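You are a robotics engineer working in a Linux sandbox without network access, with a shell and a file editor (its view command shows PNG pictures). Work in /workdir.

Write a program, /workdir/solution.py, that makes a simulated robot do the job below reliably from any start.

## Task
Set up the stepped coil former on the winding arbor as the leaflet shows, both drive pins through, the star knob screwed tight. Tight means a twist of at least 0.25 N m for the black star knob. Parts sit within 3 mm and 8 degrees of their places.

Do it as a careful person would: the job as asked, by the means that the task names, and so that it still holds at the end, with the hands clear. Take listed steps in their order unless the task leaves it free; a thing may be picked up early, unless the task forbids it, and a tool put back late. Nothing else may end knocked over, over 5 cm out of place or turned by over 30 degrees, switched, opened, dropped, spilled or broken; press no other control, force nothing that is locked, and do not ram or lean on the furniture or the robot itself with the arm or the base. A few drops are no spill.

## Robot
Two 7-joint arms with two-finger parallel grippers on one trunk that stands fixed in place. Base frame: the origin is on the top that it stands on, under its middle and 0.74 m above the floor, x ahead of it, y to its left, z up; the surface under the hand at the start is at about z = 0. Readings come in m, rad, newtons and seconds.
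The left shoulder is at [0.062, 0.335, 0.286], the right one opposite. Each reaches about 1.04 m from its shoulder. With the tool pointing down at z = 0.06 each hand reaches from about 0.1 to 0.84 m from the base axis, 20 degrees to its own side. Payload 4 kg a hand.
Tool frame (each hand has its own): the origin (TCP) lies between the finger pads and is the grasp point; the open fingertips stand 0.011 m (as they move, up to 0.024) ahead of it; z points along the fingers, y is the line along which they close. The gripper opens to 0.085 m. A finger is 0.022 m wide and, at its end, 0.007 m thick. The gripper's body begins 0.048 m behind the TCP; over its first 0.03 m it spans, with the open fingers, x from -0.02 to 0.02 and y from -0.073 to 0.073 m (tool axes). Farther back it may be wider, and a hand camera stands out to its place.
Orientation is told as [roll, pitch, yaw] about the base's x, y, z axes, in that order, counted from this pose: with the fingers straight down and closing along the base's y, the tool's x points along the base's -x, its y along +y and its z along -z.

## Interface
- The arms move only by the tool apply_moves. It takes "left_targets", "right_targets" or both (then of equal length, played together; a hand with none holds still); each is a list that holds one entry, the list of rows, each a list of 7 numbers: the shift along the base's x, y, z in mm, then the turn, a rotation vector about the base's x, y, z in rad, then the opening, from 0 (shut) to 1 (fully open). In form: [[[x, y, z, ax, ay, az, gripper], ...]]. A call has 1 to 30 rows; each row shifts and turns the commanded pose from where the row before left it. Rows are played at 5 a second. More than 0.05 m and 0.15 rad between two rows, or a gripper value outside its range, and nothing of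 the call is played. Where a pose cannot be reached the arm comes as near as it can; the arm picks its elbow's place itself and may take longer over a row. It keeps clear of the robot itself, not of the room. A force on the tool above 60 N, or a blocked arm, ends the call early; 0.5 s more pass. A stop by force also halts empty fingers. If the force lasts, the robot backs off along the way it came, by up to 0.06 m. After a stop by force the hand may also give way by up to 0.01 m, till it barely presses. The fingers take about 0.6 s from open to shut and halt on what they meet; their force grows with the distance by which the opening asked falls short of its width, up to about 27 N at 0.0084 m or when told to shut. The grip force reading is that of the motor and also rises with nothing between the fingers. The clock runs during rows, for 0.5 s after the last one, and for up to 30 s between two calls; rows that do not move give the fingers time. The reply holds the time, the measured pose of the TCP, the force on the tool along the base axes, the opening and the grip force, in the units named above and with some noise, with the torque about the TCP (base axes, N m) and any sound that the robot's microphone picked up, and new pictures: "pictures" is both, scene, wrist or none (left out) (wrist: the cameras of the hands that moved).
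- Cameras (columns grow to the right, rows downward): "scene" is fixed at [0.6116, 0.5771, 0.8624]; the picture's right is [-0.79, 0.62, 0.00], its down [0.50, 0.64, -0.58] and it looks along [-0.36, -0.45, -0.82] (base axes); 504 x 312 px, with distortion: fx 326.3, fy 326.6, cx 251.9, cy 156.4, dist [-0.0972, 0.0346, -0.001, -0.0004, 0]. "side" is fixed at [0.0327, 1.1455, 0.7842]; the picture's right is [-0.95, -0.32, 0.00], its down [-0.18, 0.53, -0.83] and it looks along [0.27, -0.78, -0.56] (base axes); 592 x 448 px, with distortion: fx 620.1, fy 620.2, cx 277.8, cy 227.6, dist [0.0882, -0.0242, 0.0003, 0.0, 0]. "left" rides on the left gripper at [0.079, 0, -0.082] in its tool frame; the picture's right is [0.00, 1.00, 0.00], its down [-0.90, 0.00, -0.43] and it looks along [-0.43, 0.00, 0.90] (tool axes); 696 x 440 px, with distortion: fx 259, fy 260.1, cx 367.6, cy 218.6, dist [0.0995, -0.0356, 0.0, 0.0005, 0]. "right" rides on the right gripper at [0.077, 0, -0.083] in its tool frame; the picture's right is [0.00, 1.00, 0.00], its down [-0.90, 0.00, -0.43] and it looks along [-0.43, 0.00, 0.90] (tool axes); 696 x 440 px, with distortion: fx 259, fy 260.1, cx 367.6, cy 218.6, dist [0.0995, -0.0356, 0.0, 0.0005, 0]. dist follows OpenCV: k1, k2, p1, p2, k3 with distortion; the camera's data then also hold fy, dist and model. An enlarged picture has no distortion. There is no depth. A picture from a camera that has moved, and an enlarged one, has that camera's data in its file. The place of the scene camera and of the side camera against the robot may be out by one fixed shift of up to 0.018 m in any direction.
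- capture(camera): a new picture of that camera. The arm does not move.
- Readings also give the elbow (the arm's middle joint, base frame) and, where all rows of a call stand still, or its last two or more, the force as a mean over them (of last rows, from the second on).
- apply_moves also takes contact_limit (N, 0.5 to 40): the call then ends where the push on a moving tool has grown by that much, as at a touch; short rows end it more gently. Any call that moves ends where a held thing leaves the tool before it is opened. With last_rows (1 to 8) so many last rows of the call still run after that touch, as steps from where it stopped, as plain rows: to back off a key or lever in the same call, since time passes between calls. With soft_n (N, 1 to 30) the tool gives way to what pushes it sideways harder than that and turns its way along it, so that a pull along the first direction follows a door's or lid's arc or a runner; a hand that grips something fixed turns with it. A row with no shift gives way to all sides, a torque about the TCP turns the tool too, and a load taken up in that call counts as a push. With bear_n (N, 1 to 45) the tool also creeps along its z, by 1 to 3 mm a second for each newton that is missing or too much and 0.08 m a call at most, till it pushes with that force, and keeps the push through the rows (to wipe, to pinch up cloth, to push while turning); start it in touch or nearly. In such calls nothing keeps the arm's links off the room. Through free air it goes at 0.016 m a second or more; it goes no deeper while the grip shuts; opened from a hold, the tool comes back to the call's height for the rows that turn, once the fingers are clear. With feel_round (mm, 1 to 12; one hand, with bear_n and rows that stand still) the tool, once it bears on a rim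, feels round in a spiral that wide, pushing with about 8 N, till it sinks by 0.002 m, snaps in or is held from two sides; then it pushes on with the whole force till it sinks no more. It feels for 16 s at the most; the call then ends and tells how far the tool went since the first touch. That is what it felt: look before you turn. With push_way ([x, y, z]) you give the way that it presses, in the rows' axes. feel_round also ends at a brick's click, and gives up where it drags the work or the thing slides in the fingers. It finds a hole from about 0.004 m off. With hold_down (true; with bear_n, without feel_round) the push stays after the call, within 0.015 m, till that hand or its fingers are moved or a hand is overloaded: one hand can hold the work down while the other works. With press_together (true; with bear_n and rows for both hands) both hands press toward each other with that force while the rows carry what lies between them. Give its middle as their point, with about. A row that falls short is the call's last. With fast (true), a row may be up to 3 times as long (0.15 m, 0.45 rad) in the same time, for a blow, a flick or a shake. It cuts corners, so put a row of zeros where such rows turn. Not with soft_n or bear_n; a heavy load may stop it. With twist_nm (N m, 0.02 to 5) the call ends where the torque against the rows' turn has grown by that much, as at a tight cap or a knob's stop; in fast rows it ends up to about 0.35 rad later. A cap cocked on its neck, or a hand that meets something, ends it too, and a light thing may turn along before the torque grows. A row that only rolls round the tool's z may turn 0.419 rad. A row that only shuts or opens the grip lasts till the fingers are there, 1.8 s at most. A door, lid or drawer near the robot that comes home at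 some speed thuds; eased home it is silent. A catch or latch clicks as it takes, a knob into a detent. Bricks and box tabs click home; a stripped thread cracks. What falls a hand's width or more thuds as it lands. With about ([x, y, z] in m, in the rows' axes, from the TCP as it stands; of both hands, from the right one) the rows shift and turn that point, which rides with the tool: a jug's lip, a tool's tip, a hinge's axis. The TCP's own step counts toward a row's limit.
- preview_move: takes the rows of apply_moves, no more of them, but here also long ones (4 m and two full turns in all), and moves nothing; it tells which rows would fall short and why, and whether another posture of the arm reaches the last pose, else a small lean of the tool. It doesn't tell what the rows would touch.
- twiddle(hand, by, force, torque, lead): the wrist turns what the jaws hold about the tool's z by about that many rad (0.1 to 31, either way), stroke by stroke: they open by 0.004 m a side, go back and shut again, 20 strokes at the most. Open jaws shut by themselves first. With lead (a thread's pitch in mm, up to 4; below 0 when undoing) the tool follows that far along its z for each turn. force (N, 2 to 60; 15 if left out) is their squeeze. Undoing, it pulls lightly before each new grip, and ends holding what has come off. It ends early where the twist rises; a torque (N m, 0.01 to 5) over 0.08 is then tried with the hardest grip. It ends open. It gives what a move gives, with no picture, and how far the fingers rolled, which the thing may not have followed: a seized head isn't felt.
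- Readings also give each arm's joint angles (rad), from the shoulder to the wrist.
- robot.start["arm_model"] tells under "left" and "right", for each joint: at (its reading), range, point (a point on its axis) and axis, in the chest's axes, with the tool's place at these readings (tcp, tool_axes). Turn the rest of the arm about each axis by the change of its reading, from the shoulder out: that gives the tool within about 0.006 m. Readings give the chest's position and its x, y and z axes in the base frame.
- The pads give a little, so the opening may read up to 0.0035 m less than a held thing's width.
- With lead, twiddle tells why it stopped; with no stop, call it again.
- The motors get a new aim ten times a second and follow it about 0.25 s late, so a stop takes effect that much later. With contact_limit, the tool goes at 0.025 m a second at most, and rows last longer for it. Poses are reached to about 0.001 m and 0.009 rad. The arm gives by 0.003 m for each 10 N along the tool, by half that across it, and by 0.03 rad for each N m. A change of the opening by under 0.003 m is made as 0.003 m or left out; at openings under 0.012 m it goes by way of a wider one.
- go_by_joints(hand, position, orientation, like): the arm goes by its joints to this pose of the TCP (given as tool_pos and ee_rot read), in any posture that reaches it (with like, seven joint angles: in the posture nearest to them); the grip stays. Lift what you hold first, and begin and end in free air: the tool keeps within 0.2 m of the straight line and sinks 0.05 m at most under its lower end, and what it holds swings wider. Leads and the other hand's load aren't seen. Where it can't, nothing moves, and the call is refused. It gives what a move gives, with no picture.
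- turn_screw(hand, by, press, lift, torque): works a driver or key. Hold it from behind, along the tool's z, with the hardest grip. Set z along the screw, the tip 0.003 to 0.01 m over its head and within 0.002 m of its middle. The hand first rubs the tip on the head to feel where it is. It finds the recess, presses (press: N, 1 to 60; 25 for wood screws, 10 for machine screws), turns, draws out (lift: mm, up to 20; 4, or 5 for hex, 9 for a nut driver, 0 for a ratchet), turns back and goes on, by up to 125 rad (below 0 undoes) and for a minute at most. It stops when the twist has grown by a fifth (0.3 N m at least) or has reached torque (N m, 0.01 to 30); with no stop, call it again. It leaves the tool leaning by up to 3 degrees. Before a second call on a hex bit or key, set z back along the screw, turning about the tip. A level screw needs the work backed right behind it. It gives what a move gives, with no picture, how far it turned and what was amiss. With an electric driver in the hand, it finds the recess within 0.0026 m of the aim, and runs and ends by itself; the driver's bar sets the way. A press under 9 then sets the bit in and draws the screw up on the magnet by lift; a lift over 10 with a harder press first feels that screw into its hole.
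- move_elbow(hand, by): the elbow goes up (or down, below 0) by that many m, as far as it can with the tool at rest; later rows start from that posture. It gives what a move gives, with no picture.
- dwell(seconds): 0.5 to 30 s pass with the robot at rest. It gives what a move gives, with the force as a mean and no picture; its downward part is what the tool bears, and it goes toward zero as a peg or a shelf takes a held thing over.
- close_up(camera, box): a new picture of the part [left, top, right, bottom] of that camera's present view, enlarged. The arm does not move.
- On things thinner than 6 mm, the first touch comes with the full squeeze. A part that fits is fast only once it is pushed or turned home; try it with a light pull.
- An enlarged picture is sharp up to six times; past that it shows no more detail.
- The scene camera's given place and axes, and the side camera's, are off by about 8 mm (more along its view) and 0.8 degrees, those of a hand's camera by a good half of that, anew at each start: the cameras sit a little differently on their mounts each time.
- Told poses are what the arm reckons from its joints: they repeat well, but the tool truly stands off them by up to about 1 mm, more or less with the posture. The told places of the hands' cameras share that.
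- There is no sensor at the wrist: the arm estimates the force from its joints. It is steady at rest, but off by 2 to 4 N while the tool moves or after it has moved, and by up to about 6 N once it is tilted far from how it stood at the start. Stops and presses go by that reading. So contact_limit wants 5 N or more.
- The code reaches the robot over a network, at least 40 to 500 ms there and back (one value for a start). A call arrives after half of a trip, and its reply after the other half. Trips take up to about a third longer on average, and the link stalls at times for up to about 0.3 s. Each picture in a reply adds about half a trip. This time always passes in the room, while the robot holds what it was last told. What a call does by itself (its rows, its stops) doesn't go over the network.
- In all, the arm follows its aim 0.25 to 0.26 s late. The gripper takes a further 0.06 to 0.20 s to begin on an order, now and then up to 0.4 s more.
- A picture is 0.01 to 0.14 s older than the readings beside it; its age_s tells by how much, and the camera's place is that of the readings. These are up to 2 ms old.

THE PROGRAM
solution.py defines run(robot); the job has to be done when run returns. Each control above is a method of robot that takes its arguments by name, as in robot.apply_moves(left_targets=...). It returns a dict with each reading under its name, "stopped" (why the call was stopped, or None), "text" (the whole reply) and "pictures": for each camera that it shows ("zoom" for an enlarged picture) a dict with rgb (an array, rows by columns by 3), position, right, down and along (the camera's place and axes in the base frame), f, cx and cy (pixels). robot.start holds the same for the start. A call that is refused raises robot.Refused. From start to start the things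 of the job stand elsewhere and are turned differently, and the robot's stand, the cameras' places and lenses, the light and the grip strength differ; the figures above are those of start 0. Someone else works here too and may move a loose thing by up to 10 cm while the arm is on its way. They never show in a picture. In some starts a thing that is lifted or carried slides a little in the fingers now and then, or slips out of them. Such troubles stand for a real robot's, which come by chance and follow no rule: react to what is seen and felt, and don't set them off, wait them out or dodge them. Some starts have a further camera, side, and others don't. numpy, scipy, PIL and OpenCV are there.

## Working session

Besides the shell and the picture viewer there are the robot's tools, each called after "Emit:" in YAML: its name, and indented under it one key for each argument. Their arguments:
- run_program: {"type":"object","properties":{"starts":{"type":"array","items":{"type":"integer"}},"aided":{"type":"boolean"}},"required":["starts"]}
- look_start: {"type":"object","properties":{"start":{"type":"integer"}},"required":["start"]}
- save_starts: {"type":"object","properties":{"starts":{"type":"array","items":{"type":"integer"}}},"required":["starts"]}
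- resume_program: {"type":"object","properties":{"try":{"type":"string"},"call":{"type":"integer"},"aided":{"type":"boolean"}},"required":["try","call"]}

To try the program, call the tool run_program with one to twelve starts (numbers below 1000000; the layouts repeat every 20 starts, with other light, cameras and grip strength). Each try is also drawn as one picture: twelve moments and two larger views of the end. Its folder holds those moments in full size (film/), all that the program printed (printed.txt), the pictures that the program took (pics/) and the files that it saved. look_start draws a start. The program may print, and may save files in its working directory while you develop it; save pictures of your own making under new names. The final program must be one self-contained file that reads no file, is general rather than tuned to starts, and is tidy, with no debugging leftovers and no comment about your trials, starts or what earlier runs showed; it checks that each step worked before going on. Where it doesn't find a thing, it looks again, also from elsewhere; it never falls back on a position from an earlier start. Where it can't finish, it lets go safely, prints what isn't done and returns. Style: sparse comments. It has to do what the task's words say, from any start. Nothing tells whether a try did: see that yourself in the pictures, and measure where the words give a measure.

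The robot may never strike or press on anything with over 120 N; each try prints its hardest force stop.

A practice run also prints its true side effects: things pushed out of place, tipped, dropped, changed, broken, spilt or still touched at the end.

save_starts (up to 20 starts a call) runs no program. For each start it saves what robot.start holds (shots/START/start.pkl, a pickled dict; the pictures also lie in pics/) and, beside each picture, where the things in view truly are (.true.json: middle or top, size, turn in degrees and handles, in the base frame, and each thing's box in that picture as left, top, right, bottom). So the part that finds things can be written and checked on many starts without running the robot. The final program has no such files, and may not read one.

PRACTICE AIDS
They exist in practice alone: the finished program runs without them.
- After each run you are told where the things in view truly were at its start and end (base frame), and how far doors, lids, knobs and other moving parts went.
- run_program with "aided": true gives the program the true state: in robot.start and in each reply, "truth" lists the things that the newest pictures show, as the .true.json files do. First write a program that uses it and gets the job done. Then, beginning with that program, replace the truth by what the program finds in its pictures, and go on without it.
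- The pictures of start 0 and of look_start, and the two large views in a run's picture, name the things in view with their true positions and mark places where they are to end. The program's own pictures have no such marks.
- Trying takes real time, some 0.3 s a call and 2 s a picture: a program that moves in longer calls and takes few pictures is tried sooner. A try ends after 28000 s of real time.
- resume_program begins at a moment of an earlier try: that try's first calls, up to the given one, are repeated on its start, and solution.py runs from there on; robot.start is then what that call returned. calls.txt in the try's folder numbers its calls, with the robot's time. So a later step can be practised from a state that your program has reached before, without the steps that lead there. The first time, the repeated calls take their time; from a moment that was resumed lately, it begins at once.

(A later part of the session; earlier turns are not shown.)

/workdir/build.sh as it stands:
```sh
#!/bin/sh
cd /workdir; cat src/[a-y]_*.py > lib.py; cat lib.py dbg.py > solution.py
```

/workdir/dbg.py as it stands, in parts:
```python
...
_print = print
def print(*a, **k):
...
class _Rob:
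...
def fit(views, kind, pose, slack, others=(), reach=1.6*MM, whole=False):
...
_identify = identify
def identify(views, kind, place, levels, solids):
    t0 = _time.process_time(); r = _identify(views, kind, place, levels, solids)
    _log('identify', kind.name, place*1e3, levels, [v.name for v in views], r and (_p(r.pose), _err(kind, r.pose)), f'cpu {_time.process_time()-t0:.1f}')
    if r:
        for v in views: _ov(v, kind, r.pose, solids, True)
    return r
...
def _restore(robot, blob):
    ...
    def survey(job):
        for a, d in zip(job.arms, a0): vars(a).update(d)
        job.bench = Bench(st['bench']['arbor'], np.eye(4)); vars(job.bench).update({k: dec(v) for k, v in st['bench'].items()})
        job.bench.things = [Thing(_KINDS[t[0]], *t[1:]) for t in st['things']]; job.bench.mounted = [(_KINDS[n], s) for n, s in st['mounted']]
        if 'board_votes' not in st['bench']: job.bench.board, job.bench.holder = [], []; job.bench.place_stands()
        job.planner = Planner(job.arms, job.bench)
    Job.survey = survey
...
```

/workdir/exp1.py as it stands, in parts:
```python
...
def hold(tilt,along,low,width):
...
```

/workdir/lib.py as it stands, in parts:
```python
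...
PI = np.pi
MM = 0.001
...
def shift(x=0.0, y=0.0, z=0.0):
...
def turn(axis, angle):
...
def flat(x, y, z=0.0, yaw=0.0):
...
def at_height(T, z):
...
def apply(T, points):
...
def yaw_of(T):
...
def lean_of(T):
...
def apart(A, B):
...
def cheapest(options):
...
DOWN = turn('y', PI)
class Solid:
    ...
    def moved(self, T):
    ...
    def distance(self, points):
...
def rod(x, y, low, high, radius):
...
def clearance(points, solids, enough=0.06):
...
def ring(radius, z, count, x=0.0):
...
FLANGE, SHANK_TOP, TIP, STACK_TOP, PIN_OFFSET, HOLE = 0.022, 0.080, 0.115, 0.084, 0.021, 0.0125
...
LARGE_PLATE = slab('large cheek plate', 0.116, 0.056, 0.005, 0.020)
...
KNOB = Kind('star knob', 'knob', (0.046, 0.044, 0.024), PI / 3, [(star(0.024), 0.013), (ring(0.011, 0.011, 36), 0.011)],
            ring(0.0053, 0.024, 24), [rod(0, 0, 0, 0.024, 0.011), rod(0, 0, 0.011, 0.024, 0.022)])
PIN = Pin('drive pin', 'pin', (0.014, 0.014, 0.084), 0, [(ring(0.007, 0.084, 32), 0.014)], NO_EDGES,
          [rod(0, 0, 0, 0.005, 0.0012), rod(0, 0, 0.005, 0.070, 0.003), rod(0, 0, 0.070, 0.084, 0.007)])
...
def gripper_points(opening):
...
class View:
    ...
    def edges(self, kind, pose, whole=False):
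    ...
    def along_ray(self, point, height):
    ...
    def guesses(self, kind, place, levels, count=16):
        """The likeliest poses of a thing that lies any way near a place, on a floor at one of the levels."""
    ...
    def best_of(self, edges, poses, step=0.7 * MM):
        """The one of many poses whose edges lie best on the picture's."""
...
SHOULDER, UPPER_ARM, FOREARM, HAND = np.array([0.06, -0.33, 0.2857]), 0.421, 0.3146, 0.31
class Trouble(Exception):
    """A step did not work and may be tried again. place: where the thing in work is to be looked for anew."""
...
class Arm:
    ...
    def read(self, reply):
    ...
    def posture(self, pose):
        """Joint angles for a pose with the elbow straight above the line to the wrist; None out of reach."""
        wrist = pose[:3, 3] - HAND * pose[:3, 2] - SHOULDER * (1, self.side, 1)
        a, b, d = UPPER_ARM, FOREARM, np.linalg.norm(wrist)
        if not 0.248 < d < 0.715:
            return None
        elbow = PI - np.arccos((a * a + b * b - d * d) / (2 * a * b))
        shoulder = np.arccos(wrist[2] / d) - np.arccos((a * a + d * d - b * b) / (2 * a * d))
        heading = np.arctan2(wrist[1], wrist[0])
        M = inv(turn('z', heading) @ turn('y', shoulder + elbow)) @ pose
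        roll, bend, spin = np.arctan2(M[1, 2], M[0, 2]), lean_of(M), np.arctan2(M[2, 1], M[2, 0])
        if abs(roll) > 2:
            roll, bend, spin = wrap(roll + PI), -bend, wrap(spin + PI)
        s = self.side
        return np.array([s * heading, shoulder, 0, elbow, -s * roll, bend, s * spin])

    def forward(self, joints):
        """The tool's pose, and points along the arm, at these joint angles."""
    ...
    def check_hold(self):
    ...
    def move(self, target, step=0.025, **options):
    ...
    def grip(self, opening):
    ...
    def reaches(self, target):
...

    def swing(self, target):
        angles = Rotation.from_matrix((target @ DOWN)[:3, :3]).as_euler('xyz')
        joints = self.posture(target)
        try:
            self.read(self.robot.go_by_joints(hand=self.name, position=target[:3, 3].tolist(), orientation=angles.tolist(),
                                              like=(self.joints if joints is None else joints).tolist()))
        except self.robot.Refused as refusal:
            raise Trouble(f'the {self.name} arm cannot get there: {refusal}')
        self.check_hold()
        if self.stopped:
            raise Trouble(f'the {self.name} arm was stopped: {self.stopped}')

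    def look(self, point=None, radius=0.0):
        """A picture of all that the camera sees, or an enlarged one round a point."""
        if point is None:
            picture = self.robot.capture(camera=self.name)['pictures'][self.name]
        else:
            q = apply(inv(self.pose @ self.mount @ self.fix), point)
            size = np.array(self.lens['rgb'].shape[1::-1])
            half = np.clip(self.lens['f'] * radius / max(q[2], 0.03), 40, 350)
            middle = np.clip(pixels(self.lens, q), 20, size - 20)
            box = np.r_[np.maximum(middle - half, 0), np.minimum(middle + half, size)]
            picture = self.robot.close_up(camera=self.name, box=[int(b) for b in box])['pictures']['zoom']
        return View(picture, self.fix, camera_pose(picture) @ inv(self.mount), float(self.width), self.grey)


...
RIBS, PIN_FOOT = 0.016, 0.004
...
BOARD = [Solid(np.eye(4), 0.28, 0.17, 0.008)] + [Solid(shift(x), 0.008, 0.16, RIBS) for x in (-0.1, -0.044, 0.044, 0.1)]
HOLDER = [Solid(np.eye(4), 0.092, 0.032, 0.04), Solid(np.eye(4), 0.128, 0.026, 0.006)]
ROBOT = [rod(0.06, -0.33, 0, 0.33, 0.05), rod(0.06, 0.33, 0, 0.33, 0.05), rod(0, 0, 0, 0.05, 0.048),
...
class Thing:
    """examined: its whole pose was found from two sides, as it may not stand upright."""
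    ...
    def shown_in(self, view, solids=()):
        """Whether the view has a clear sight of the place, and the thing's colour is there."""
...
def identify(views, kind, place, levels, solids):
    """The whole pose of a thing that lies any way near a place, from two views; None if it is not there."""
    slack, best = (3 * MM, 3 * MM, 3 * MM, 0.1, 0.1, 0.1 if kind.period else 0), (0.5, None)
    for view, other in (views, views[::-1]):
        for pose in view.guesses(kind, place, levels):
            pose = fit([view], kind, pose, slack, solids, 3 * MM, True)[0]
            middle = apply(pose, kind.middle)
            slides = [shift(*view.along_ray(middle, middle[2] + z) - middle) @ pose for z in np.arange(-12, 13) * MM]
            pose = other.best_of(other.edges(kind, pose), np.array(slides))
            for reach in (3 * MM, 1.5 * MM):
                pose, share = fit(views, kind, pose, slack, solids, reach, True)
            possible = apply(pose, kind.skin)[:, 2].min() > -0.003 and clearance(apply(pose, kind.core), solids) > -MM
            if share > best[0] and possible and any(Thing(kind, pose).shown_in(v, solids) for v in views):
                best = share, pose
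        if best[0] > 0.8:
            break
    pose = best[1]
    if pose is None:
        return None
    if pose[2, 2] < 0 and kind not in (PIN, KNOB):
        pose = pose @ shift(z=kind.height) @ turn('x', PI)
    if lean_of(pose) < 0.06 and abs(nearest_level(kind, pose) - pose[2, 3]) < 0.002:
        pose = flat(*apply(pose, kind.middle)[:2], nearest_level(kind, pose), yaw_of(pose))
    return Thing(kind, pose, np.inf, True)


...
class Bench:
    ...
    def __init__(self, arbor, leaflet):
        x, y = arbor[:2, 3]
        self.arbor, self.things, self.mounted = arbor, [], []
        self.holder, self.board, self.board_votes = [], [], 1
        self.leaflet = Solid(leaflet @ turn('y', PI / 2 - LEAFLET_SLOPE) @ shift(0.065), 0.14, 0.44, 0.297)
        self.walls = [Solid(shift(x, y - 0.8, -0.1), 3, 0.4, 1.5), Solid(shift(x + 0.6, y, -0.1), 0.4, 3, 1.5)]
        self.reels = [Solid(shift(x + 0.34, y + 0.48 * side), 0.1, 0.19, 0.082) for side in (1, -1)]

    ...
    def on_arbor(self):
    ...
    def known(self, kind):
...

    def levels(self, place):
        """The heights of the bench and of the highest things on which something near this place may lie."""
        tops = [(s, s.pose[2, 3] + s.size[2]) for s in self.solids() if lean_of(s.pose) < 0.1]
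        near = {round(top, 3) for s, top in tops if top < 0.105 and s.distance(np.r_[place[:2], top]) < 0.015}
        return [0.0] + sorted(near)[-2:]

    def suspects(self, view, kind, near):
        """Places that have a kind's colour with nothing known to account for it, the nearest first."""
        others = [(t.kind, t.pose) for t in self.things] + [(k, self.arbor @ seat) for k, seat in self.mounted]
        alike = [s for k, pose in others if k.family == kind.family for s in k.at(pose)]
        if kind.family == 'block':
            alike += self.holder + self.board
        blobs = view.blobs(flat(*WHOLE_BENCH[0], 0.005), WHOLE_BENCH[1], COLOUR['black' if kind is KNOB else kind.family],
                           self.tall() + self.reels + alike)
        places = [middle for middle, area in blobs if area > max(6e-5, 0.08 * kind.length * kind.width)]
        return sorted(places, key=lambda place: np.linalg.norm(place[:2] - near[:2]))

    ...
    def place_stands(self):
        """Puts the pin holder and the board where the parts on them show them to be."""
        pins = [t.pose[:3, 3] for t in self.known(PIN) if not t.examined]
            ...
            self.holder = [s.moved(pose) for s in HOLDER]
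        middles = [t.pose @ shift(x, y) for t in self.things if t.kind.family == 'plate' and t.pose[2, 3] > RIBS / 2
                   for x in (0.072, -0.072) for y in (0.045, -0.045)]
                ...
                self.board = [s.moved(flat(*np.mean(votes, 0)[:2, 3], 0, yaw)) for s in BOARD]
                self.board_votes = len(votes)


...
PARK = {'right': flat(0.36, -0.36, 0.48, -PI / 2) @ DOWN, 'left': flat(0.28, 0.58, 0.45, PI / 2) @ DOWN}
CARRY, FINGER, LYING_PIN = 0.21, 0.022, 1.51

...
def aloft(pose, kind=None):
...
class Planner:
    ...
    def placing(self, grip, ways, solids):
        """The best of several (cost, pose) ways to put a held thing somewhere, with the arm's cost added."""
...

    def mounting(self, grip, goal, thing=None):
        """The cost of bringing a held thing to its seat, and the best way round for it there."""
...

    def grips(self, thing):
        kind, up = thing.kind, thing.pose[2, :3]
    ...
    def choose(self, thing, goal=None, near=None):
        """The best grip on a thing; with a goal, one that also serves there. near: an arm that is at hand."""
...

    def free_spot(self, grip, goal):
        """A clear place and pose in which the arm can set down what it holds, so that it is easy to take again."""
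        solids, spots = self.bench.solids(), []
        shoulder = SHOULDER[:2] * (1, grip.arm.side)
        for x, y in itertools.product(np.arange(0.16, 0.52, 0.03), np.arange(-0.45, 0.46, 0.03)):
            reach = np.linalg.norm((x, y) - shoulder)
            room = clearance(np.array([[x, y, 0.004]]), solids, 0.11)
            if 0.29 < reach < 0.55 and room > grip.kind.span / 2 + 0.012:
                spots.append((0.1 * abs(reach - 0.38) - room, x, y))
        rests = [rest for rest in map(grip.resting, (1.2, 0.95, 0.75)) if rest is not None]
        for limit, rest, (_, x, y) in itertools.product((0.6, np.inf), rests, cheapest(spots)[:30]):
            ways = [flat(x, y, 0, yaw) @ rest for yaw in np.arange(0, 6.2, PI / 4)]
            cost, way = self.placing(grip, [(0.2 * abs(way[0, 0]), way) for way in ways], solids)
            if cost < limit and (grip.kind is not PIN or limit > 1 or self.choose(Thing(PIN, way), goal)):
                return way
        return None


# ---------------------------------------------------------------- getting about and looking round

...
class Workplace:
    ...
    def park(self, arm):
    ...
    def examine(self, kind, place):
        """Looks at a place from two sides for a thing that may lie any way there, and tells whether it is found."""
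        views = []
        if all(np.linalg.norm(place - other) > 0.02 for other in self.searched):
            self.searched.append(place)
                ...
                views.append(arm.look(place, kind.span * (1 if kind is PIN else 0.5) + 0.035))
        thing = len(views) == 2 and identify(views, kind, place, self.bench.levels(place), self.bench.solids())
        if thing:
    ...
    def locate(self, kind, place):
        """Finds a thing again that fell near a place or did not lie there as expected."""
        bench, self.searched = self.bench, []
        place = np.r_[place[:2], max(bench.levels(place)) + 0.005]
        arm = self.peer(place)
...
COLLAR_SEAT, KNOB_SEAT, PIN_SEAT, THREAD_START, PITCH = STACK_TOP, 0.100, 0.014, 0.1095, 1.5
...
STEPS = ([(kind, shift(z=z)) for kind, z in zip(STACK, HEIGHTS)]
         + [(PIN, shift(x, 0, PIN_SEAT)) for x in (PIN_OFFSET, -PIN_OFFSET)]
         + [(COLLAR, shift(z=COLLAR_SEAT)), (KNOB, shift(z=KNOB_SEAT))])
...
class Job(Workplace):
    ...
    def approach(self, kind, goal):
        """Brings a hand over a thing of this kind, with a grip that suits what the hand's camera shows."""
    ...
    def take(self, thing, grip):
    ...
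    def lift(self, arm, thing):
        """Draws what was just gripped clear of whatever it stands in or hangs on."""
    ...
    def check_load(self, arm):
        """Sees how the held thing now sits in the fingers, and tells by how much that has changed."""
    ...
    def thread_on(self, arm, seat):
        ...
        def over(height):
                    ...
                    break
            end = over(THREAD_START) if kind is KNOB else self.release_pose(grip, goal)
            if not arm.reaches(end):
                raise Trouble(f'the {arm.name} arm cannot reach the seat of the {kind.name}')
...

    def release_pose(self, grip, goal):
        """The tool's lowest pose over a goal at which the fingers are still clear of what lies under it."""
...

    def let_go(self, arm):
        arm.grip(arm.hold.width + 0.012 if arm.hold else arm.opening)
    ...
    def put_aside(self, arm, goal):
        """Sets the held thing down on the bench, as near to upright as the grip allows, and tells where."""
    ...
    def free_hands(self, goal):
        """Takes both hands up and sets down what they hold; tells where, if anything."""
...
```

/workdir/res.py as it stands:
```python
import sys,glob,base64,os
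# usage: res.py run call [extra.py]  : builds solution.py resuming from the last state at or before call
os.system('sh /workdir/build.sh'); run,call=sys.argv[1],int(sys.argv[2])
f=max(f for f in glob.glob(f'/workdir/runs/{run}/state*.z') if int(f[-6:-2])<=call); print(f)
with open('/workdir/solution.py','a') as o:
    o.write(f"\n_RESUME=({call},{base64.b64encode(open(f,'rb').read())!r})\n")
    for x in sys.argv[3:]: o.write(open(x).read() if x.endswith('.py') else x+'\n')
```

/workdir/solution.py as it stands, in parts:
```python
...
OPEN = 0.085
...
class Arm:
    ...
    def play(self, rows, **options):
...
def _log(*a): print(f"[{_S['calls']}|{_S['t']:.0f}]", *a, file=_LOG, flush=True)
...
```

Emit:
resume_program:
  try: "019_start26"
  call: 315
  aided: true

```text
start 26: the program ran to its end; ended at 736 s after 4 calls; force stops 0; side effects: none; picture: runs/020_start26/film.png
truly, at the start (base frame, m): large cheek plate middle [0.241, 0.202, 0.019], turned -90.0 degrees; large former block middle [0.417, -0.289, 0.007], turned -110.0 degrees; large cheek plate middle [0.332, 0.346, 0.019], turned -90.0 degrees; medium former block middle [0.178, 0.022, 0.007], turned -174.0 degrees; medium cheek plate middle [0.242, 0.346, 0.019], turned -90.0 degrees; small former block middle [0.303, -0.157, 0.007], turned -167.0 degrees; small cheek plate middle [0.331, 0.202, 0.019], turned -90.0 degrees; red-headed drive pin middle [0.451, -0.113, 0.046], turned -90.0 degrees; red-headed drive pin middle [0.45, -0.157, 0.046], turned -90.0 degrees; brass collar middle [0.35, -0.335, 0.008], turned -11.0 degrees; black star knob middle [0.264, -0.274, 0.012], turned -19.0 degrees; winding arbor middle [0.37, 0.04, 0.058], turned -90.0 degrees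; coil former leaflet middle [0.597, 0.091, 0.133], turned -90.0 degrees; small blue-ended wire reel middle [0.695, 0.47, 0.031], turned -90.0 degrees; ribbed plywood board middle [0.286, 0.274, 0.008], turned -90.0 degrees; small black-ended wire reel middle [0.71, 0.57, 0.04], turned -90.0 degrees
truly, at the end (base frame, m): large cheek plate middle [0.37, 0.04, 0.025], turned -90.0 degrees; large former block middle [0.37, 0.04, 0.034], turned -90.0 degrees; large cheek plate middle [0.293, 0.274, 0.017], turned 161.0 degrees; medium former block middle [0.178, 0.022, 0.007], turned -174.0 degrees; medium cheek plate middle [0.242, 0.346, 0.019], turned -90.0 degrees; small former block middle [0.303, -0.157, 0.007], turned -167.0 degrees; small cheek plate middle [0.331, 0.202, 0.019], turned -90.0 degrees; red-headed drive pin middle [0.451, -0.113, 0.046], turned -90.0 degrees; red-headed drive pin middle [0.45, -0.157, 0.046], turned -90.0 degrees; brass collar middle [0.35, -0.335, 0.008], turned -11.0 degrees; black star knob middle [0.264, -0.274, 0.012], turned -19.0 degrees; ribbed plywood board middle [0.286, 0.274, 0.008], turned -90.0 degrees; winding arbor middle [0.37, 0.04, 0.058], turned -90.0 degrees; coil former leaflet middle [0.597, 0.091, 0.133], turned -90.0 degrees; small blue-ended wire reel middle [0.695, 0.47, 0.031], turned -90.0 degrees
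[ 0.16  0.35  0.01  1.92  0.6   1.05 -2.08] [ 0.16  0.35  0.    1.92  0.6   1.05 -2.08] [ 0.01 -0.01  0.12  1.31 -0.    1.84  1.68] [ 0.36 -0.36  0.48]
no [-0.07  0.2   0.    2.14 -0.65  0.95  2.07] the left arm cannot get there: it found no way there; nothing moved
ok [-0.01  0.24  0.    2.09 -0.34  0.97  1.03] [-0.04  0.24 -0.03  2.09 -0.33  0.97  1.02]
no [-0.07  0.2   0.    2.14 -0.65  0.95  2.07] the left arm was stopped: stopped (left hand): the held thing left the tool; the commanded pose is now the measured one
t: 736.0
left_tool_pos: [0.3532, 0.239, 0.1884]
left_ee_rot: [0.237, 0.176, 2.234]
left_force: [0.2, -0.8, -0.2]
left_wrist_torque: [-0.06, 0.19, -0.21]
left_grip_width: 0.0
left_grip_force: 19.8
left_joint angles: [0.005, 0.208, -0.005, 2.108, -0.354, 0.937, 1.147]
left_elbow: [0.1471, 0.3351, 0.6979]
right_tool_pos: [0.3602, -0.3599, 0.4801]
right_ee_rot: [0.002, 0.003, -1.569]
right_force: [-0.8, 0.3, -0.8]
right_wrist_torque: [-0.26, 0.16, -0.09]
right_grip_width: 0.0853
right_grip_force: 0.2
right_joint angles: [0.009, -0.007, 0.115, 1.311, -0.003, 1.836, 1.679]
right_elbow: [0.057, -0.335, 0.707]
chest position: [-0.0, -0.0, 0.2857]
chest axes: [[1.0, 0.0, 0.0], [0.0, 1.0, 0.0], [0.0, 0.0, 1.0]]
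stopped (left hand): the held thing left the tool; the commanded pose is now the measured one
```

```bash
cd /workdir && python - <<'EOF'
def sub(f,a,b,n=1):
    s=open(f).read(); assert s.count(a)>=1,(f,a); open(f,'w').write(s.replace(a,b) if n==0 else s.replace(a,b,n))
def between(f,a,b,new):
    s=open(f).read(); i=s.index(a); j=s.index(b,i); open(f,'w').write(s[:i]+new+s[j:])
open('ed.py','w').write('''def sub(f,a,b,n=1):
    s=open(f).read(); assert s.count(a)>=1,(f,a); open(f,'w').write(s.replace(a,b) if n==0 else s.replace(a,b,n))
def between(f,a,b,new):
    s=open(f).read(); i=s.index(a); j=s.index(b,i); open(f,'w').write(s[:i]+new+s[j:])
A,B,C,D,E,F,G=['/workdir/src/'+n+'.py' for n in 'a_geom b_vis c_arm d_bench e_plan f_work g_job'.split()]
''')
from ed import *
between(C,"    def swing(self, target):","    def look(",'''    def swing(self, target, splits=2):
        """Goes to a pose by the joints, in shorter stretches where the whole is refused."""
        angles = Rotation.from_matrix((target @ DOWN)[:3, :3]).as_euler('xyz')
        joints = self.posture(target)
        try:
            self.read(self.robot.go_by_joints(hand=self.name, position=target[:3, 3].tolist(), orientation=angles.tolist(),
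                                              like=(self.joints if joints is None else joints).tolist()))
        except self.robot.Refused as refusal:
            if joints is None or not splits:
                raise Trouble(f'the {self.name} arm cannot get there: {refusal}')
            halfway = self.forward((self.joints + joints) / 2)[0]
            self.swing(at_height(halfway, max(halfway[2, 3], min(self.pose[2, 3], target[2, 3]))), splits - 1)
            self.swing(target, splits - 1)
        self.check_hold()
        if self.stopped:
            raise Trouble(f'the {self.name} arm was stopped: {self.stopped}')

''')
between(E,"    def mounting(self","    def grips(",'''    def drop(self, grip, goal):
        """How far over its goal a thing has to be let go, for the hand to stay clear of the arbor and the stack."""
        points = apply(goal @ grip.tool, np.vstack([gripper_points(grip.width + gap) for gap in (0, 0.012)]))
        solids = self.bench.on_arbor() + [rod(0, 0, 0.108, TIP + MM, 0.0065).moved(self.bench.arbor)]
        return next((z for z in DROPS if clearance(points + (0, 0, z), solids, 0.002) > MM), np.inf)

    def mounting(self, grip, goal, thing=None):
        """The cost of bringing a held thing to its seat, and the best way round for it there."""
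        if grip.kind is PIN:
            ways = [(0.3 * (abs(np.sin(yaw)) > 0.1), goal @ turn('z', yaw)) for yaw in np.arange(0, 6.2, PI / 6)]
            ways = [(cost + 50 * self.drop(grip, way), way) for cost, way in ways]
        else:
            ways = [(50 * self.drop(grip, goal), goal @ turn('z', yaw)) for yaw in (0, PI)]
        return self.placing(grip, ways, [s for s in self.bench.solids(thing) if apart(s.pose, self.bench.arbor) > 0.03])

''')
sub(E,"CARRY, FINGER, LYING_PIN = 0.21, 0.022, 1.51","DROPS = np.array([0.5, 1.5, 3, 4.5, 6, 8, 10, 13, 16, 20, 25, 30]) * MM\nCARRY, FINGER, LYING_PIN = 0.21, 0.022, 1.51")
between(G,"    def release_pose(","    def let_go(","")
sub(G,"            end = over(THREAD_START) if kind is KNOB else self.release_pose(grip, goal)\n            if not arm.reaches(end):",
"            height = THREAD_START if kind is KNOB else seat[2, 3] + self.planner.drop(grip, goal)\n            if not np.isfinite(height) or not arm.reaches(end := over(height)):")
EOF
sh build.sh; python t7.py
```

```text
0 r0.42 r0.24@14 l0 l0 l0 l-0.7@-7 l0 r0 r0 r0 l0 25.8
1 r0.42 r0.33@3 l0 r0 l-0.33@8 r0 l0 r0 r0 l0 r0 17.0
2 r0.52@-8 r-0.2@-14 l0 l0.62@-7 r0.24@-7 r0n12 l0 r0 r0 r0 r0 18.5
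3 r0.42 r0.33@3 r0 r-0.2 r0 r0 l0 r0 r0 r0 l0 21.2
4 l0.42 r0.33@3 l0 r0 l0 r0 l0 r0 r0 r0 l0 22.2
5 r0.52@-8 r-0.2@-14 l0 r0 l0 r0 r0 r0 r0 r0 r0 24.7
6 r0.42 r0.33@3 l0 l0 r0.12@-3 r0 l0 r0 r0 r0 l0 19.6
7 l0.42 r0.33@3 l0 r0 l0 l0 l0 r0 r0 l0.42@-6 r0 23.6
8 r0.42 r0.33@3 l0 l0.62@-7n6H*[ 0.19 -0.03]ok l0 r0 l0 r0 r0 r0 r0 34.3
9 r0.42 r0 l0 r0 r0 l0 l0 r0 r0 r0 r0 22.8
10 r0.52@-8 l0.33@3 l0 r0 l0 r0 l0 r0 r0 r0 r0 21.4
11 r0.52@-8 r0.33@3 l0 r0 l0.12@-3 l0 l0 r0 r0 r0 l0 21.7
12 l0.42 l0.42 l0 r-0.2 l0 l0 l0 r0 r0 r0 r0 23.1
13 r0.52@-8 l0.33@3 l0 r0 r0.33@-8 r0 l0 r0 r0 l0 r0 14.9
14 r0.52@-8 r0.33@3 l0 r0 r0 r0 r0 r0 r0 r0 r0 19.2
15 r0.52@-8 r0.33@3 l0 r0 r0 r0 l0 r0 r0 r0 r0 19.3
16 r0.52@-8 r0.33@3 l0 r0 r0 l0 r0 r0 r0 r0 r0 22.7
17 l0.42 l0.33@3 l0 r-0.2 l0 r0 l0 r0 r0 l-0.2 r0 20.7
18 r0.42 r0.33@3 l0 r0 r0 r0 l0 r0 r0 r0 l0 21.4
19 r0.52@-8 r0.33@3 l0 l0 r0 r-0.58@7 l0 r0 r0 l0 r0 20.2
```

```bash
cd /workdir && python - <<'EOF'
from ed import *
between(E,"    def free_spot(","XXXX" if False else "        return None\n",'''    def free_spot(self, grip, goal):
        """A clear place and pose in which the arm can set down what it holds, so that it is easy to take again."""
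        bench, kind, spots = self.bench, grip.kind, []
        solids, shoulder = bench.solids(), SHOULDER[:2] * (1, grip.arm.side)
        for x, y in itertools.product(np.arange(0.16, 0.52, 0.03), np.arange(-0.45, 0.46, 0.03)):
            spot, reach = shift(x, y), np.linalg.norm((x, y) - shoulder)
            room = clearance(np.array([[x, y, 0.004]]), solids, 0.11)
            if 0.29 < reach < 0.55 and room > kind.span / 2 + 0.012:
                spots.append((0.1 * abs(reach - 0.38) + 0.1 * apart(spot, bench.arbor) - room, spot, PI / 4))
        if kind.family == 'plate':
            spots += [(-1, slot, PI) for slot in bench.slots
                      if clearance(apply(slot @ shift(z=0.004), kind.skin), solids) > 0.003]
        rests = [rest for rest in map(grip.resting, (1.2, 0.95, 0.75)) if rest is not None]
        for limit, rest, (_, spot, step) in itertools.product((0.6, np.inf), rests, cheapest(spots)[:30]):
            ways = [spot @ turn('z', yaw) @ rest for yaw in np.arange(0, 6.2, step)]
            cost, way = self.placing(grip, [(0.2 * abs(way[0, 0]), way) for way in ways], solids)
            if cost < limit and (kind is not PIN or limit > 1 or self.choose(Thing(PIN, way), goal)):
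                return way
''')
sub(D,"self.holder, self.board, self.board_votes = [], [], 1","self.holder, self.board, self.slots, self.board_votes = [], [], [], 1")
between(D,"        middles = [t.pose @ shift(x, y)","                self.board_votes = len(votes)",'''        middles = [t.pose @ slot for t in self.things if t.kind.family == 'plate' and t.pose[2, 3] > RIBS / 2 for slot in SLOTS]
        for middle in middles:
            votes = [m for m in middles if apart(m, middle) < 0.012]
            if len(votes) > self.board_votes:
                pose = flat(*np.mean(votes, 0)[:2, 3], 0, np.angle(sum(np.exp(2j * yaw_of(m)) for m in votes)) / 2)
                self.board, self.slots = [s.moved(pose) for s in BOARD], [pose @ slot for slot in SLOTS]
''')
sub(D,"HOLDER = [Solid","SLOTS = [shift(x, y, RIBS) for x in (0.072, -0.072) for y in (0.045, -0.045)]\nHOLDER = [Solid")
between(D,"    def levels(self, place):","    def suspects",'''    def levels(self, place, reach):
        """The heights of the bench and of the highest things on which something near this place may lie."""
        tops = [(s, s.pose[2, 3] + s.size[2]) for s in self.solids() if lean_of(s.pose) < 0.1]
        near = {round(top, 3) for s, top in tops if top < 0.105 and s.distance(np.r_[place[:2], top]) < reach}
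        return [0.0] + sorted(near)[-2:]

''')
sub(F,"identify(views, kind, place, self.bench.levels(place), self.bench.solids())","identify(views, kind, place, levels, self.bench.solids())")
sub(F,'''        views = []
        if all(np''','''        views, levels = [], self.bench.levels(place, 0.005 + kind.length / 3)
        if all(np''')
sub(F,"max(bench.levels(place))","max(bench.levels(place, 0.012))")
between(D,"def identify(","    pose = best[1]",'''def would_stay(kind, pose, solids):
    """Whether a thing's middle is over the places where it touches the bench or the solids."""
    skin = apply(pose, kind.skin)
    touching = skin[np.min([skin[:, 2]] + [s.distance(skin) for s in solids], 0) < 0.003] - apply(pose, kind.middle)
    return len(touching) > 0 and (touching @ ring(1, 0, 12)[:, :3].T).max(0).min() > -0.004


def identify(views, kind, place, levels, solids):
    """The whole pose of a thing that lies any way near a place, from two views; None if it is not there."""
    slack, best = (3 * MM, 3 * MM, 3 * MM, 0.1, 0.1, 0.1 if kind.period else 0), (0.0, None)
    for view, other in (views, views[::-1]):
        for pose in view.guesses(kind, place, levels):
            pose = fit([view], kind, pose, slack, solids, 3 * MM, True)[0]
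            middle = apply(pose, kind.middle)
            slides = [shift(*view.along_ray(middle, middle[2] + z) - middle) @ pose for z in np.arange(-12, 13) * MM]
            pose = other.best_of(other.edges(kind, pose), np.array(slides))
            for reach in (3 * MM, 1.5 * MM):
                pose, share = fit(views, kind, pose, slack, solids, reach, True)
            possible = apply(pose, kind.skin)[:, 2].min() > -0.003 and clearance(apply(pose, kind.core), solids) > -MM
            if share > 0.5 and possible and any(Thing(kind, pose).shown_in(v, solids) for v in views):
                best = max(best, (share + 0.15 * would_stay(kind, pose, solids), pose), key=lambda pair: pair[0])
        if best[0] > 0.95:
            break
''')
EOF
sed -i "s/job.bench.board, job.bench.holder = \[\], \[\]; job.bench.place_stands()/job.bench.holder = []/; s/        job.planner = Planner(job.arms, job.bench)/        if not job.bench.slots and job.bench.board: job.bench.slots = [job.bench.board[0].pose @ s for s in SLOTS]\n&/" dbg.py
cat > x_shake.py <<'EOF'
def _test(robot):
    job=Job(robot); job.survey(); b=job.bench; kind=LARGE_PLATE
    for arm in job.arms: job.park(arm)
    t=b.known(kind)[0]; thing,grip=job.approach(kind,b.arbor@STEPS[0][1]); job.take(thing,grip); job.lift(grip.arm,thing)
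    slots,b.slots=b.slots,[]
    job.locate(kind,job.put_aside(grip.arm,None)); job.searched=[]
    for tilt,x in ((0,0),(.52,0),(.33,.007),(.12,0),(.52,.015),(.7,0)):
      try:
        g=globals(); g['TILTS']=(tilt,); 
        def holds(kind,up):
            for rank,bite in enumerate((0.0015,0.0008)): yield rank,(shift(x,0,kind.middle[2]),tilt,bite,kind.width,(.02,),True)
        g['holds']=holds
        keep=[t for t in b.things if t.kind is kind and not t.examined]; b.things=[t for t in b.things if t not in keep]
        thing,grip=job.approach(kind,None); b.things+=keep; job.take(thing,grip); arm=grip.arm; _print('TRY',tilt,x,arm.width); job.lift(arm,thing)
        P=aloft(arm.pose); arm.move(P); _print(' ',round(job.check_load(arm)*1e3,1),arm.width)
        for k in range(3):
            arm.swing(shift(0,.1*arm.side,0)@P@turn('z',.3)); arm.swing(P); arm.move(shift(z=-.1)@P); arm.move(P); _print(' ',round(job.check_load(arm)*1e3,1),arm.width)
        place=job.put_aside(arm,None)
      except Trouble as tr:
        print(tr); place=job.free_hands(None); place=tr.place if place is None else place
      job.locate(kind,place)
EOF
ls runs/019_start29/state*; python res.py 019_start29 25 x_shake.py
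```

```text
runs/019_start29/state0025.z
runs/019_start29/state0060.z
runs/019_start29/state0095.z
runs/019_start29/state0129.z
runs/019_start29/state0166.z
runs/019_start29/state0200.z
runs/019_start29/state0235.z
runs/019_start29/state0269.z
runs/019_start29/state0300.z
runs/019_start29/state0331.z
runs/019_start29/state0363.z
/workdir/runs/019_start29/state0025.z
```

```bash
cd /workdir && sed -i "s/if 'board_votes' not in st\['bench'\]: job.bench.holder = \[\]/if 'board_votes' not in st['bench']: job.bench.place_stands()/" dbg.py && grep -n board dbg.py; ls runs/01[3-8]*/state00[2-3]*; grep -c slipped runs/01[0-9]*/printed.txt
```

```text
100:        if 'board_votes' not in st['bench']: job.bench.place_stands()
101:        if not job.bench.slots and job.bench.board: job.bench.slots = [job.bench.board[0].pose @ s for s in SLOTS]
runs/018_start25/state0024.z
runs/018_start26/state0024.z
runs/018_start27/state0024.z
runs/018_start29/state0024.z
runs/018_start30/state0024.z
runs/018_start31/state0024.z
runs/018_start40/state0024.z
runs/010_start21/printed.txt:0
runs/011_start21/printed.txt:0
runs/013_start21/printed.txt:2
runs/014_start21/printed.txt:0
runs/015_start21/printed.txt:0
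runs/016_start22/printed.txt:0
runs/016_start23/printed.txt:2
runs/016_start24/printed.txt:0
runs/016_start28/printed.txt:0
runs/017_start28/printed.txt:0
runs/018_start25/printed.txt:2
runs/018_start26/printed.txt:1
runs/018_start27/printed.txt:0
runs/018_start29/printed.txt:1
runs/018_start30/printed.txt:1
runs/018_start31/printed.txt:0
runs/018_start40/printed.txt:0
runs/019_start26/printed.txt:4
runs/019_start28/printed.txt:2
runs/019_start29/printed.txt:0
```

```bash
cd /workdir && python res.py 018_start31 24 x_shake.py
```

```text
/workdir/runs/018_start31/state0024.z
```

Emit:
resume_program:
  try: "018_start31"
  call: 24
  aided: true

```text
start 31: the program crashed; ended at 153 s after 32 calls; force stops 0; side effects: none; picture: runs/021_start31/film.png
truly, at the start (base frame, m): large cheek plate middle [0.355, 0.233, 0.019], turned -64.0 degrees; large former block middle [0.386, -0.357, 0.007], turned -97.0 degrees; large cheek plate middle [0.373, 0.402, 0.019], turned -64.0 degrees; medium former block middle [0.296, -0.108, 0.007], turned 121.0 degrees; medium cheek plate middle [0.292, 0.362, 0.019], turned -64.0 degrees; small former block middle [0.482, -0.021, 0.007], turned -73.0 degrees; small cheek plate middle [0.436, 0.272, 0.019], turned -64.0 degrees; red-headed drive pin middle [0.45, -0.113, 0.046], turned -90.0 degrees; red-headed drive pin middle [0.45, -0.157, 0.046], turned -90.0 degrees; brass collar middle [0.195, -0.085, 0.008], turned 54.0 degrees; black star knob middle [0.207, -0.319, 0.012], turned -137.0 degrees; coil former leaflet middle [0.649, -0.038, 0.133], turned -83.0 degrees; winding arbor middle [0.37, 0.04, 0.058], turned -90.0 degrees; small black-ended wire reel middle [0.71, 0.57, 0.04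], turned -90.0 degrees; small blue-ended wire reel middle [0.695, 0.47, 0.031], turned -90.0 degrees; ribbed plywood board middle [0.364, 0.317, 0.008], turned -64.0 degrees
truly, at the end (base frame, m): large cheek plate middle [0.19, 0.059, 0.003], turned -90.0 degrees; large former block middle [0.386, -0.357, 0.007], turned -97.0 degrees; large cheek plate middle [0.373, 0.402, 0.019], turned -64.0 degrees; medium former block middle [0.296, -0.108, 0.007], turned 121.0 degrees; medium cheek plate middle [0.292, 0.362, 0.019], turned -64.0 degrees; small former block middle [0.482, -0.021, 0.007], turned -73.0 degrees; small cheek plate middle [0.436, 0.272, 0.019], turned -64.0 degrees; red-headed drive pin middle [0.45, -0.113, 0.046], turned -90.0 degrees; red-headed drive pin middle [0.45, -0.157, 0.046], turned -90.0 degrees; brass collar middle [0.195, -0.085, 0.008], turned 54.0 degrees; black star knob middle [0.207, -0.319, 0.012], turned -137.0 degrees; winding arbor middle [0.37, 0.04, 0.058], turned -90.0 degrees; ribbed plywood board middle [0.364, 0.317, 0.008], turned -64.0 degrees
Traceback (most recent call last):
  File "solution.py", line 1704, in run
    try: globals().get('_test', _run)(robot)
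         ~~~~~~~~~~~~~~~~~~~~~~~~~~~~^^^^^^^
  File "solution.py", line 1721, in _test
    thing,grip=job.approach(kind,None); b.things+=keep; job.take(thing,grip); arm=grip.arm; _print('TRY',tilt,x,arm.width); job.lift(arm,thing)
               ~~~~~~~~~~~~^^^^^^^^^^^
  File "solution.py", line 1333, in approach
    thing, grip = self.plan(kind, goal, near)
                  ~~~~~~~~~^^^^^^^^^^^^^^^^^^
  File "solution.py", line 1663, in g
    t0 = _time.process_time(); r = f(s, *a, **k); _log(name, show(s, a, r), f'cpu {_time.process_time()-t0:.1f}'); return r
                                   ~^^^^^^^^^^^^
  File "solution.py", line 1320, in plan
    things = sorted(self.seek(kind), key=lambda thing: (not thing.examined, apart(thing.pose, near.pose if near else goal)))
  File "solution.py", line 1320, in <lambda>
    things = sorted(self.seek(kind), key=lambda thing: (not thing.examined, apart(thing.pose, near.pose if near else goal)))
                                                                            ~~~~~^^^^^^^^^^^^^^^^^^^^^^^^^^^^^^^^^^^^^^^^^
  File "solution.py", line 68, in apart
    return np.linalg.norm(A[:2, 3] - B[:2, 3])
                                     ~^^^^^^^
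TypeError: 'NoneType' object is not subscriptable
```

```bash
cd /workdir && sed -i '/keep=\[/d; s/job.approach(kind,None); b.things+=keep;/job.approach(kind,b.arbor@shift(z=.11));/' x_shake.py && python res.py 018_start31 24 x_shake.py
```

```text
/workdir/runs/018_start31/state0024.z
```

Emit:
resume_program:
  try: "018_start31"
  call: 24
  aided: true

```text
start 31: the program ran to its end; ended at 705 s after 300 calls; force stops 0; side effects: none; picture: runs/022_start31/film.png
truly, at the start (base frame, m): large cheek plate middle [0.355, 0.233, 0.019], turned -64.0 degrees; large former block middle [0.386, -0.357, 0.007], turned -97.0 degrees; large cheek plate middle [0.373, 0.402, 0.019], turned -64.0 degrees; medium former block middle [0.296, -0.108, 0.007], turned 121.0 degrees; medium cheek plate middle [0.292, 0.362, 0.019], turned -64.0 degrees; small former block middle [0.482, -0.021, 0.007], turned -73.0 degrees; small cheek plate middle [0.436, 0.272, 0.019], turned -64.0 degrees; red-headed drive pin middle [0.45, -0.113, 0.046], turned -90.0 degrees; red-headed drive pin middle [0.45, -0.157, 0.046], turned -90.0 degrees; brass collar middle [0.195, -0.085, 0.008], turned 54.0 degrees; black star knob middle [0.207, -0.319, 0.012], turned -137.0 degrees; coil former leaflet middle [0.649, -0.038, 0.133], turned -83.0 degrees; winding arbor middle [0.37, 0.04, 0.058], turned -90.0 degrees; small black-ended wire reel middle [0.71, 0.57, 0.04], turned -90.0 degrees; small blue-ended wire reel middle [0.695, 0.47, 0.031], turned -90.0 degrees; ribbed plywood board middle [0.364, 0.317, 0.008], turned -64.0 degrees
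truly, at the end (base frame, m): large cheek plate middle [0.19, 0.059, 0.003], turned -90.0 degrees; large former block middle [0.386, -0.357, 0.007], turned -97.0 degrees; large cheek plate middle [0.16, -0.21, 0.003], turned -90.0 degrees; medium former block middle [0.296, -0.108, 0.007], turned 121.0 degrees; medium cheek plate middle [0.292, 0.362, 0.019], turned -64.0 degrees; small former block middle [0.482, -0.021, 0.007], turned -73.0 degrees; small cheek plate middle [0.436, 0.272, 0.019], turned -64.0 degrees; red-headed drive pin middle [0.45, -0.113, 0.046], turned -90.0 degrees; red-headed drive pin middle [0.45, -0.157, 0.046], turned -90.0 degrees; brass collar middle [0.195, -0.085, 0.008], turned 54.0 degrees; black star knob middle [0.207, -0.319, 0.012], turned -137.0 degrees; winding arbor middle [0.37, 0.04, 0.058], turned -90.0 degrees
TRY 0 0 0.0559
  1.1 0.0559
  0.1 0.0559
  0.0 0.0559
  0.0 0.0559
TRY 0.52 0 0.0559
  1.3 0.0559
  0.2 0.0559
  0.2 0.0555
  0.1 0.0555
TRY 0.33 0.007 0.0559
  1.0 0.0559
  0.1 0.0559
  0.1 0.0559
  0.0 0.0559
TRY 0.12 0 0.0559
  0.5 0.0559
  0.1 0.0559
  0.1 0.0559
  0.0 0.0559
TRY 0.52 0.015 0.0559
  1.6 0.0559
  0.1 0.0559
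  0.1 0.0559
  0.1 0.0559
TRY 0.7 0 0.0559
  1.9 0.0559
  0.3 0.0559
  0.2 0.0559
  0.3 0.0559
```

```bash
cd /workdir && cat > x_drop.py <<'EOF'
_D = dict(p=0.9, n=1, steps=range(11), w=[.3, .4, .15, .15], seed=0, when=None, count={}, rng=None)
_lift0, _move0, _swing0 = Job.lift, Arm.move, Arm.swing
def _lift(s, arm, thing):
    _lift0(s, arm, thing); k = len(s.bench.mounted); _D['when'] = None
    if _D['rng'] is None: _D['rng'] = np.random.default_rng(int(abs(s.bench.arbor[:2, 3].sum() + thing.pose[0, 3]) * 1e7) + _D['seed'])
    if k in _D['steps'] and _D['count'].get(k, 0) < _D['n'] and arm.hold.mounts and _D['rng'].random() < _D['p']:
        _D['count'][k] = _D['count'].get(k, 0) + 1; _D['when'] = int(_D['rng'].choice(4, p=_D['w'])); _D['phase'] = _D['when']
def _maybe(s, target, joints):
    if not s.hold or _D['when'] is None: return
    _D['when'] -= 1
    if _D['when'] >= 0: return
    _D['when'] = None; f = _D['rng'].random(); start = s.pose
    if joints: mid = s.forward(s.joints + f * (s.posture(target) - s.joints))[0]; _swing0(s, mid)
    else: _move0(s, shift(*(target - start)[:3, 3] * f) @ start)
    d = (target - start)[:3, 3]; d = d / np.linalg.norm(d) * (25 if joints else 8 if d[2] > -0.01 else 0); name = s.hold.kind.name
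    _log('DROP', name, 'phase', _D['phase'], f'{f:.2f}', s.pose[:3, 3] * 1e3)
    o = (s.hold.width + 0.006) / OPEN; s.hold = None
    s.play([[*d.tolist(), 0, 0, 0, 0]] + [[*d.tolist(), 0, 0, 0, o]] * 2 + [[0] * 6 + [o]] * 4)
    s.opening = o * OPEN
    raise Trouble(f'TEST drop of the {name}', s.pose[:3, 3])
def _mv(s, target, *a, **k): _maybe(s, target, False); return _move0(s, target, *a, **k)
def _sw(s, target, *a, **k): _maybe(s, target, True); return _swing0(s, target, *a, **k)
Job.lift, Arm.move, Arm.swing = _lift, _mv, _sw
EOF
cat > lg.sh <<'EOF'
#!/bin/sh
# lg.sh run [from to] : the recovery story of a run
grep -a "PRINT\|DROP\|identify\|REFUSED\|free_spot\|  call \|${4:-zzzz}" /workdir/runs/$1/log.txt | awk -F'[[|]' -v a=${2:-0} -v b=${3:-99999} '$2>=a && $2<=b' | sed 's/; the commanded pose.*\(\[.*\]\)$/ \1/; s/ cpu [0-9.]*$//; s/_examine//g; s/PRINT //; s/  */ /g' | cut -c1-210
EOF
sh build.sh; cat x_drop.py >> solution.py
```

```text
(no output)
```

Emit:
run_program:
  starts: [42,43]
  aided: true

```text
start 42: the program ran to its end; ended at 2233 s after 944 calls; force stops 0; side effects: none; picture: runs/023_start42/film.png
truly, at the start (base frame, m): large cheek plate middle [0.231, 0.207, 0.019], turned -103.0 degrees; large former block middle [0.273, -0.25, 0.007], turned -137.0 degrees; large cheek plate middle [0.35, 0.328, 0.019], turned -103.0 degrees; medium former block middle [0.078, -0.223, 0.007], turned 79.0 degrees; medium cheek plate middle [0.262, 0.348, 0.019], turned -103.0 degrees; small former block middle [0.34, -0.386, 0.007], turned 84.0 degrees; small cheek plate middle [0.319, 0.188, 0.019], turned -103.0 degrees; red-headed drive pin middle [0.4, -0.163, 0.046], turned -90.0 degrees; red-headed drive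 pin middle [0.4, -0.207, 0.046], turned -90.0 degrees; brass collar middle [0.349, -0.169, 0.008], turned 96.0 degrees; black star knob middle [0.405, -0.384, 0.012], turned 62.0 degrees; coil former leaflet middle [0.554, 0.084, 0.133], turned -83.0 degrees; ribbed plywood board middle [0.291, 0.268, 0.008], turned -103.0 degrees; winding arbor middle [0.32, -0.01, 0.058], turned -90.0 degrees; small blue-ended wire reel middle [0.645, 0.42, 0.031], turned -90.0 degrees
truly, at the end (base frame, m): large cheek plate middle [0.33, -0.008, 0.024], turned -100.0 degrees; large former block middle [0.33, -0.008, 0.034], turned -99.0 degrees; large cheek plate middle [0.33, -0.008, 0.043], turned 81.0 degrees; medium former block middle [0.33, -0.008, 0.053], turned 81.0 degrees; medium cheek plate middle [0.33, -0.008, 0.062], turned -99.0 degrees; small former block middle [0.33, -0.008, 0.072], turned 82.0 degrees; small cheek plate middle [0.33, -0.008, 0.081], turned -98.0 degrees; red-headed drive pin middle [0.333, 0.012, 0.056], turned -49.0 degrees; red-headed drive pin middle [0.327, -0.029, 0.056], turned -171.0 degrees; brass collar middle [0.33, -0.009, 0.092], turned -122.0 degrees; black star knob middle [0.33, -0.008, 0.112], turned 166.0 degrees
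Trying again: TEST drop of the large cheek plate.
Trying again: TEST drop of the large former block.
Trying again: the fingers did not get the large cheek plate.
Trying again: TEST drop of the large cheek plate.
Trying again: the large cheek plate does not lie as expected.
Trying again: the large cheek plate had to be set down for a better grip.
Trying again: the medium former block does not lie as expected.
Trying again: TEST drop of the medium former block.
Trying again: the medium former block had to be set down for a better grip.
Trying again: TEST drop of the medium cheek plate.
Trying again: TEST drop of the small former block.
Trying again: TEST drop of the small cheek plate.
Trying again: TEST drop of the drive pin.
Trying again: TEST drop of the drive pin.
Trying again: the left arm cannot reach the seat of the drive pin.
Trying again: the left arm cannot get there: it found no way there; nothing moved.
Trying again: the left arm cannot reach the seat of the drive pin.
Trying again: the left arm cannot reach the seat of the drive pin.
Trying again: TEST drop of the brass collar.
Trying again: TEST drop of the star knob.
The coil former is set up and the knob is tight.

start 43: the program crashed; ended at 404 s after 165 calls; force stops 0; side effects: none; picture: runs/023_start43/film.png
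truly, at the start (base frame, m): large cheek plate middle [0.225, 0.102, 0.019], turned -81.0 degrees; large former block middle [0.383, -0.444, 0.007], turned 19.0 degrees; large cheek plate middle [0.292, 0.259, 0.019], turned -81.0 degrees; medium former block middle [0.263, -0.349, 0.007], turned -6.0 degrees; medium cheek plate middle [0.203, 0.245, 0.019], turned -81.0 degrees; small former block middle [0.243, -0.55, 0.007], turned -113.0 degrees; small cheek plate middle [0.314, 0.116, 0.019], turned -81.0 degrees; red-headed drive pin middle [0.4, -0.263, 0.046], turned -90.0 degrees; red-headed drive pin middle [0.4, -0.307, 0.046], turned -90.0 degrees; brass collar middle [0.343, -0.321, 0.008], turned 111.0 degrees; black star knob middle [0.187, -0.18, 0.012], turned 163.0 degrees; coil former leaflet middle [0.537, 0.012, 0.133], turned -91.0 degrees; winding arbor middle [0.32, -0.11, 0.058], turned -90.0 degrees; small blue-ended wire reel middle [0.645, 0.32, 0.031], turned -90.0 degrees; small black-ended wire reel middle [0.66, 0.42, 0.04], turned -90.0 degrees; ribbed plywood board middle [0.259, 0.18, 0.008], turned -81.0 degrees
truly, at the end (base frame, m): large cheek plate middle [0.32, -0.11, 0.025], turned -90.0 degrees; large former block middle [0.32, -0.11, 0.034], turned 90.0 degrees; large cheek plate middle [0.292, 0.258, 0.019], turned -80.0 degrees; medium former block middle [0.263, -0.349, 0.007], turned -6.0 degrees; medium cheek plate middle [0.203, 0.245, 0.019], turned -81.0 degrees; small former block middle [0.243, -0.55, 0.007], turned -113.0 degrees; small cheek plate middle [0.314, 0.116, 0.019], turned -81.0 degrees; red-headed drive pin middle [0.4, -0.263, 0.046], turned -90.0 degrees; red-headed drive pin middle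 [0.399, -0.306, 0.046], turned -90.0 degrees; brass collar middle [0.343, -0.321, 0.008], turned 111.0 degrees; black star knob middle [0.187, -0.18, 0.012], turned 163.0 degrees; ribbed plywood board middle [0.259, 0.18, 0.008], turned -81.0 degrees; coil former leaflet middle [0.537, 0.012, 0.133], turned -91.0 degrees; small blue-ended wire reel middle [0.645, 0.32, 0.031], turned -90.0 degrees; winding arbor middle [0.32, -0.11, 0.058], turned -90.0 degrees; small black-ended wire reel middle [0.66, 0.42, 0.04], turned -90.0 degrees
oes not lie as expected.
Trying again: TEST drop of the large former block.
Trying again: TEST drop of the large cheek plate.
Traceback (most recent call last):
  File "solution.py", line 1704, in run
    try: globals().get('_test', _run)(robot)
         ~~~~~~~~~~~~~~~~~~~~~~~~~~~~^^^^^^^
  File "solution.py", line 1584, in run
    job.build()
    ~~~~~~~~~^^
  File "solution.py", line 1577, in build
    self.do_step(kind, seat)
    ~~~~~~~~~~~~^^^^^^^^^^^^
  File "solution.py", line 1566, in do_step
    self.locate(kind, lost if put is None else put)
    ~~~~~~~~~~~^^^^^^^^^^^^^^^^^^^^^^^^^^^^^^^^^^^^
  File "solution.py", line 1699, in _r
    def _r(s, *a): _dump(s); return _rec(s, *a)
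                                    ~~~~^^^^^^^
  File "solution.py", line 1663, in g
    t0 = _time.process_time(); r = f(s, *a, **k); _log(name, show(s, a, r), f'cpu {_time.process_time()-t0:.1f}'); return r
                                   ~^^^^^^^^^^^^
  File "solution.py", line 1261, in locate
    places = [p for p in bench.suspects(view, kind, place)[:3] if np.linalg.norm(p - place) < 0.25]
                         ~~~~~~~~~~~~~~^^^^^^^^^^^^^^^^^^^
  File "solution.py", line 1663, in g
    t0 = _time.process_time(); r = f(s, *a, **k); _log(name, show(s, a, r), f'cpu {_time.process_time()-t0:.1f}'); return r
                                   ~^^^^^^^^^^^^
  File "solution.py", line 880, in suspects
    blobs = view.blobs(flat(*WHOLE_BENCH[0], 0.005), WHOLE_BENCH[1], COLOUR['black' if kind is KNOB else kind.family],
  File "solution.py", line 406, in blobs
    mask[mask] = self.shows(points[mask], solids, 3 * MM)
                 ~~~~~~~~~~^^^^^^^^^^^^^^^^^^^^^^^^^^^^^^
  File "solution.py", line 372, in shows
    seen = sample(self.free, self.project(points), cv2.INTER_NEAREST) > 0
           ~~~~~~^^^^^^^^^^^^^^^^^^^^^^^^^^^^^^^^^^^^^^^^^^^^^^^^^^^^
  File "solution.py", line 335, in sample
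    out = cv2.remap(image, grid[..., 0], grid[..., 1], how, borderMode=cv2.BORDER_REPLICATE)
cv2.error: OpenCV(4.12.0) /io/opencv/modules/imgproc/src/imgwarp.cpp:1713: error: (-215:Assertion failed) dst.cols < SHRT_MAX && dst.rows < SHRT_MAX && src.cols < SHRT_MAX && src.rows < SHRT_MAX in function 'remap'
```

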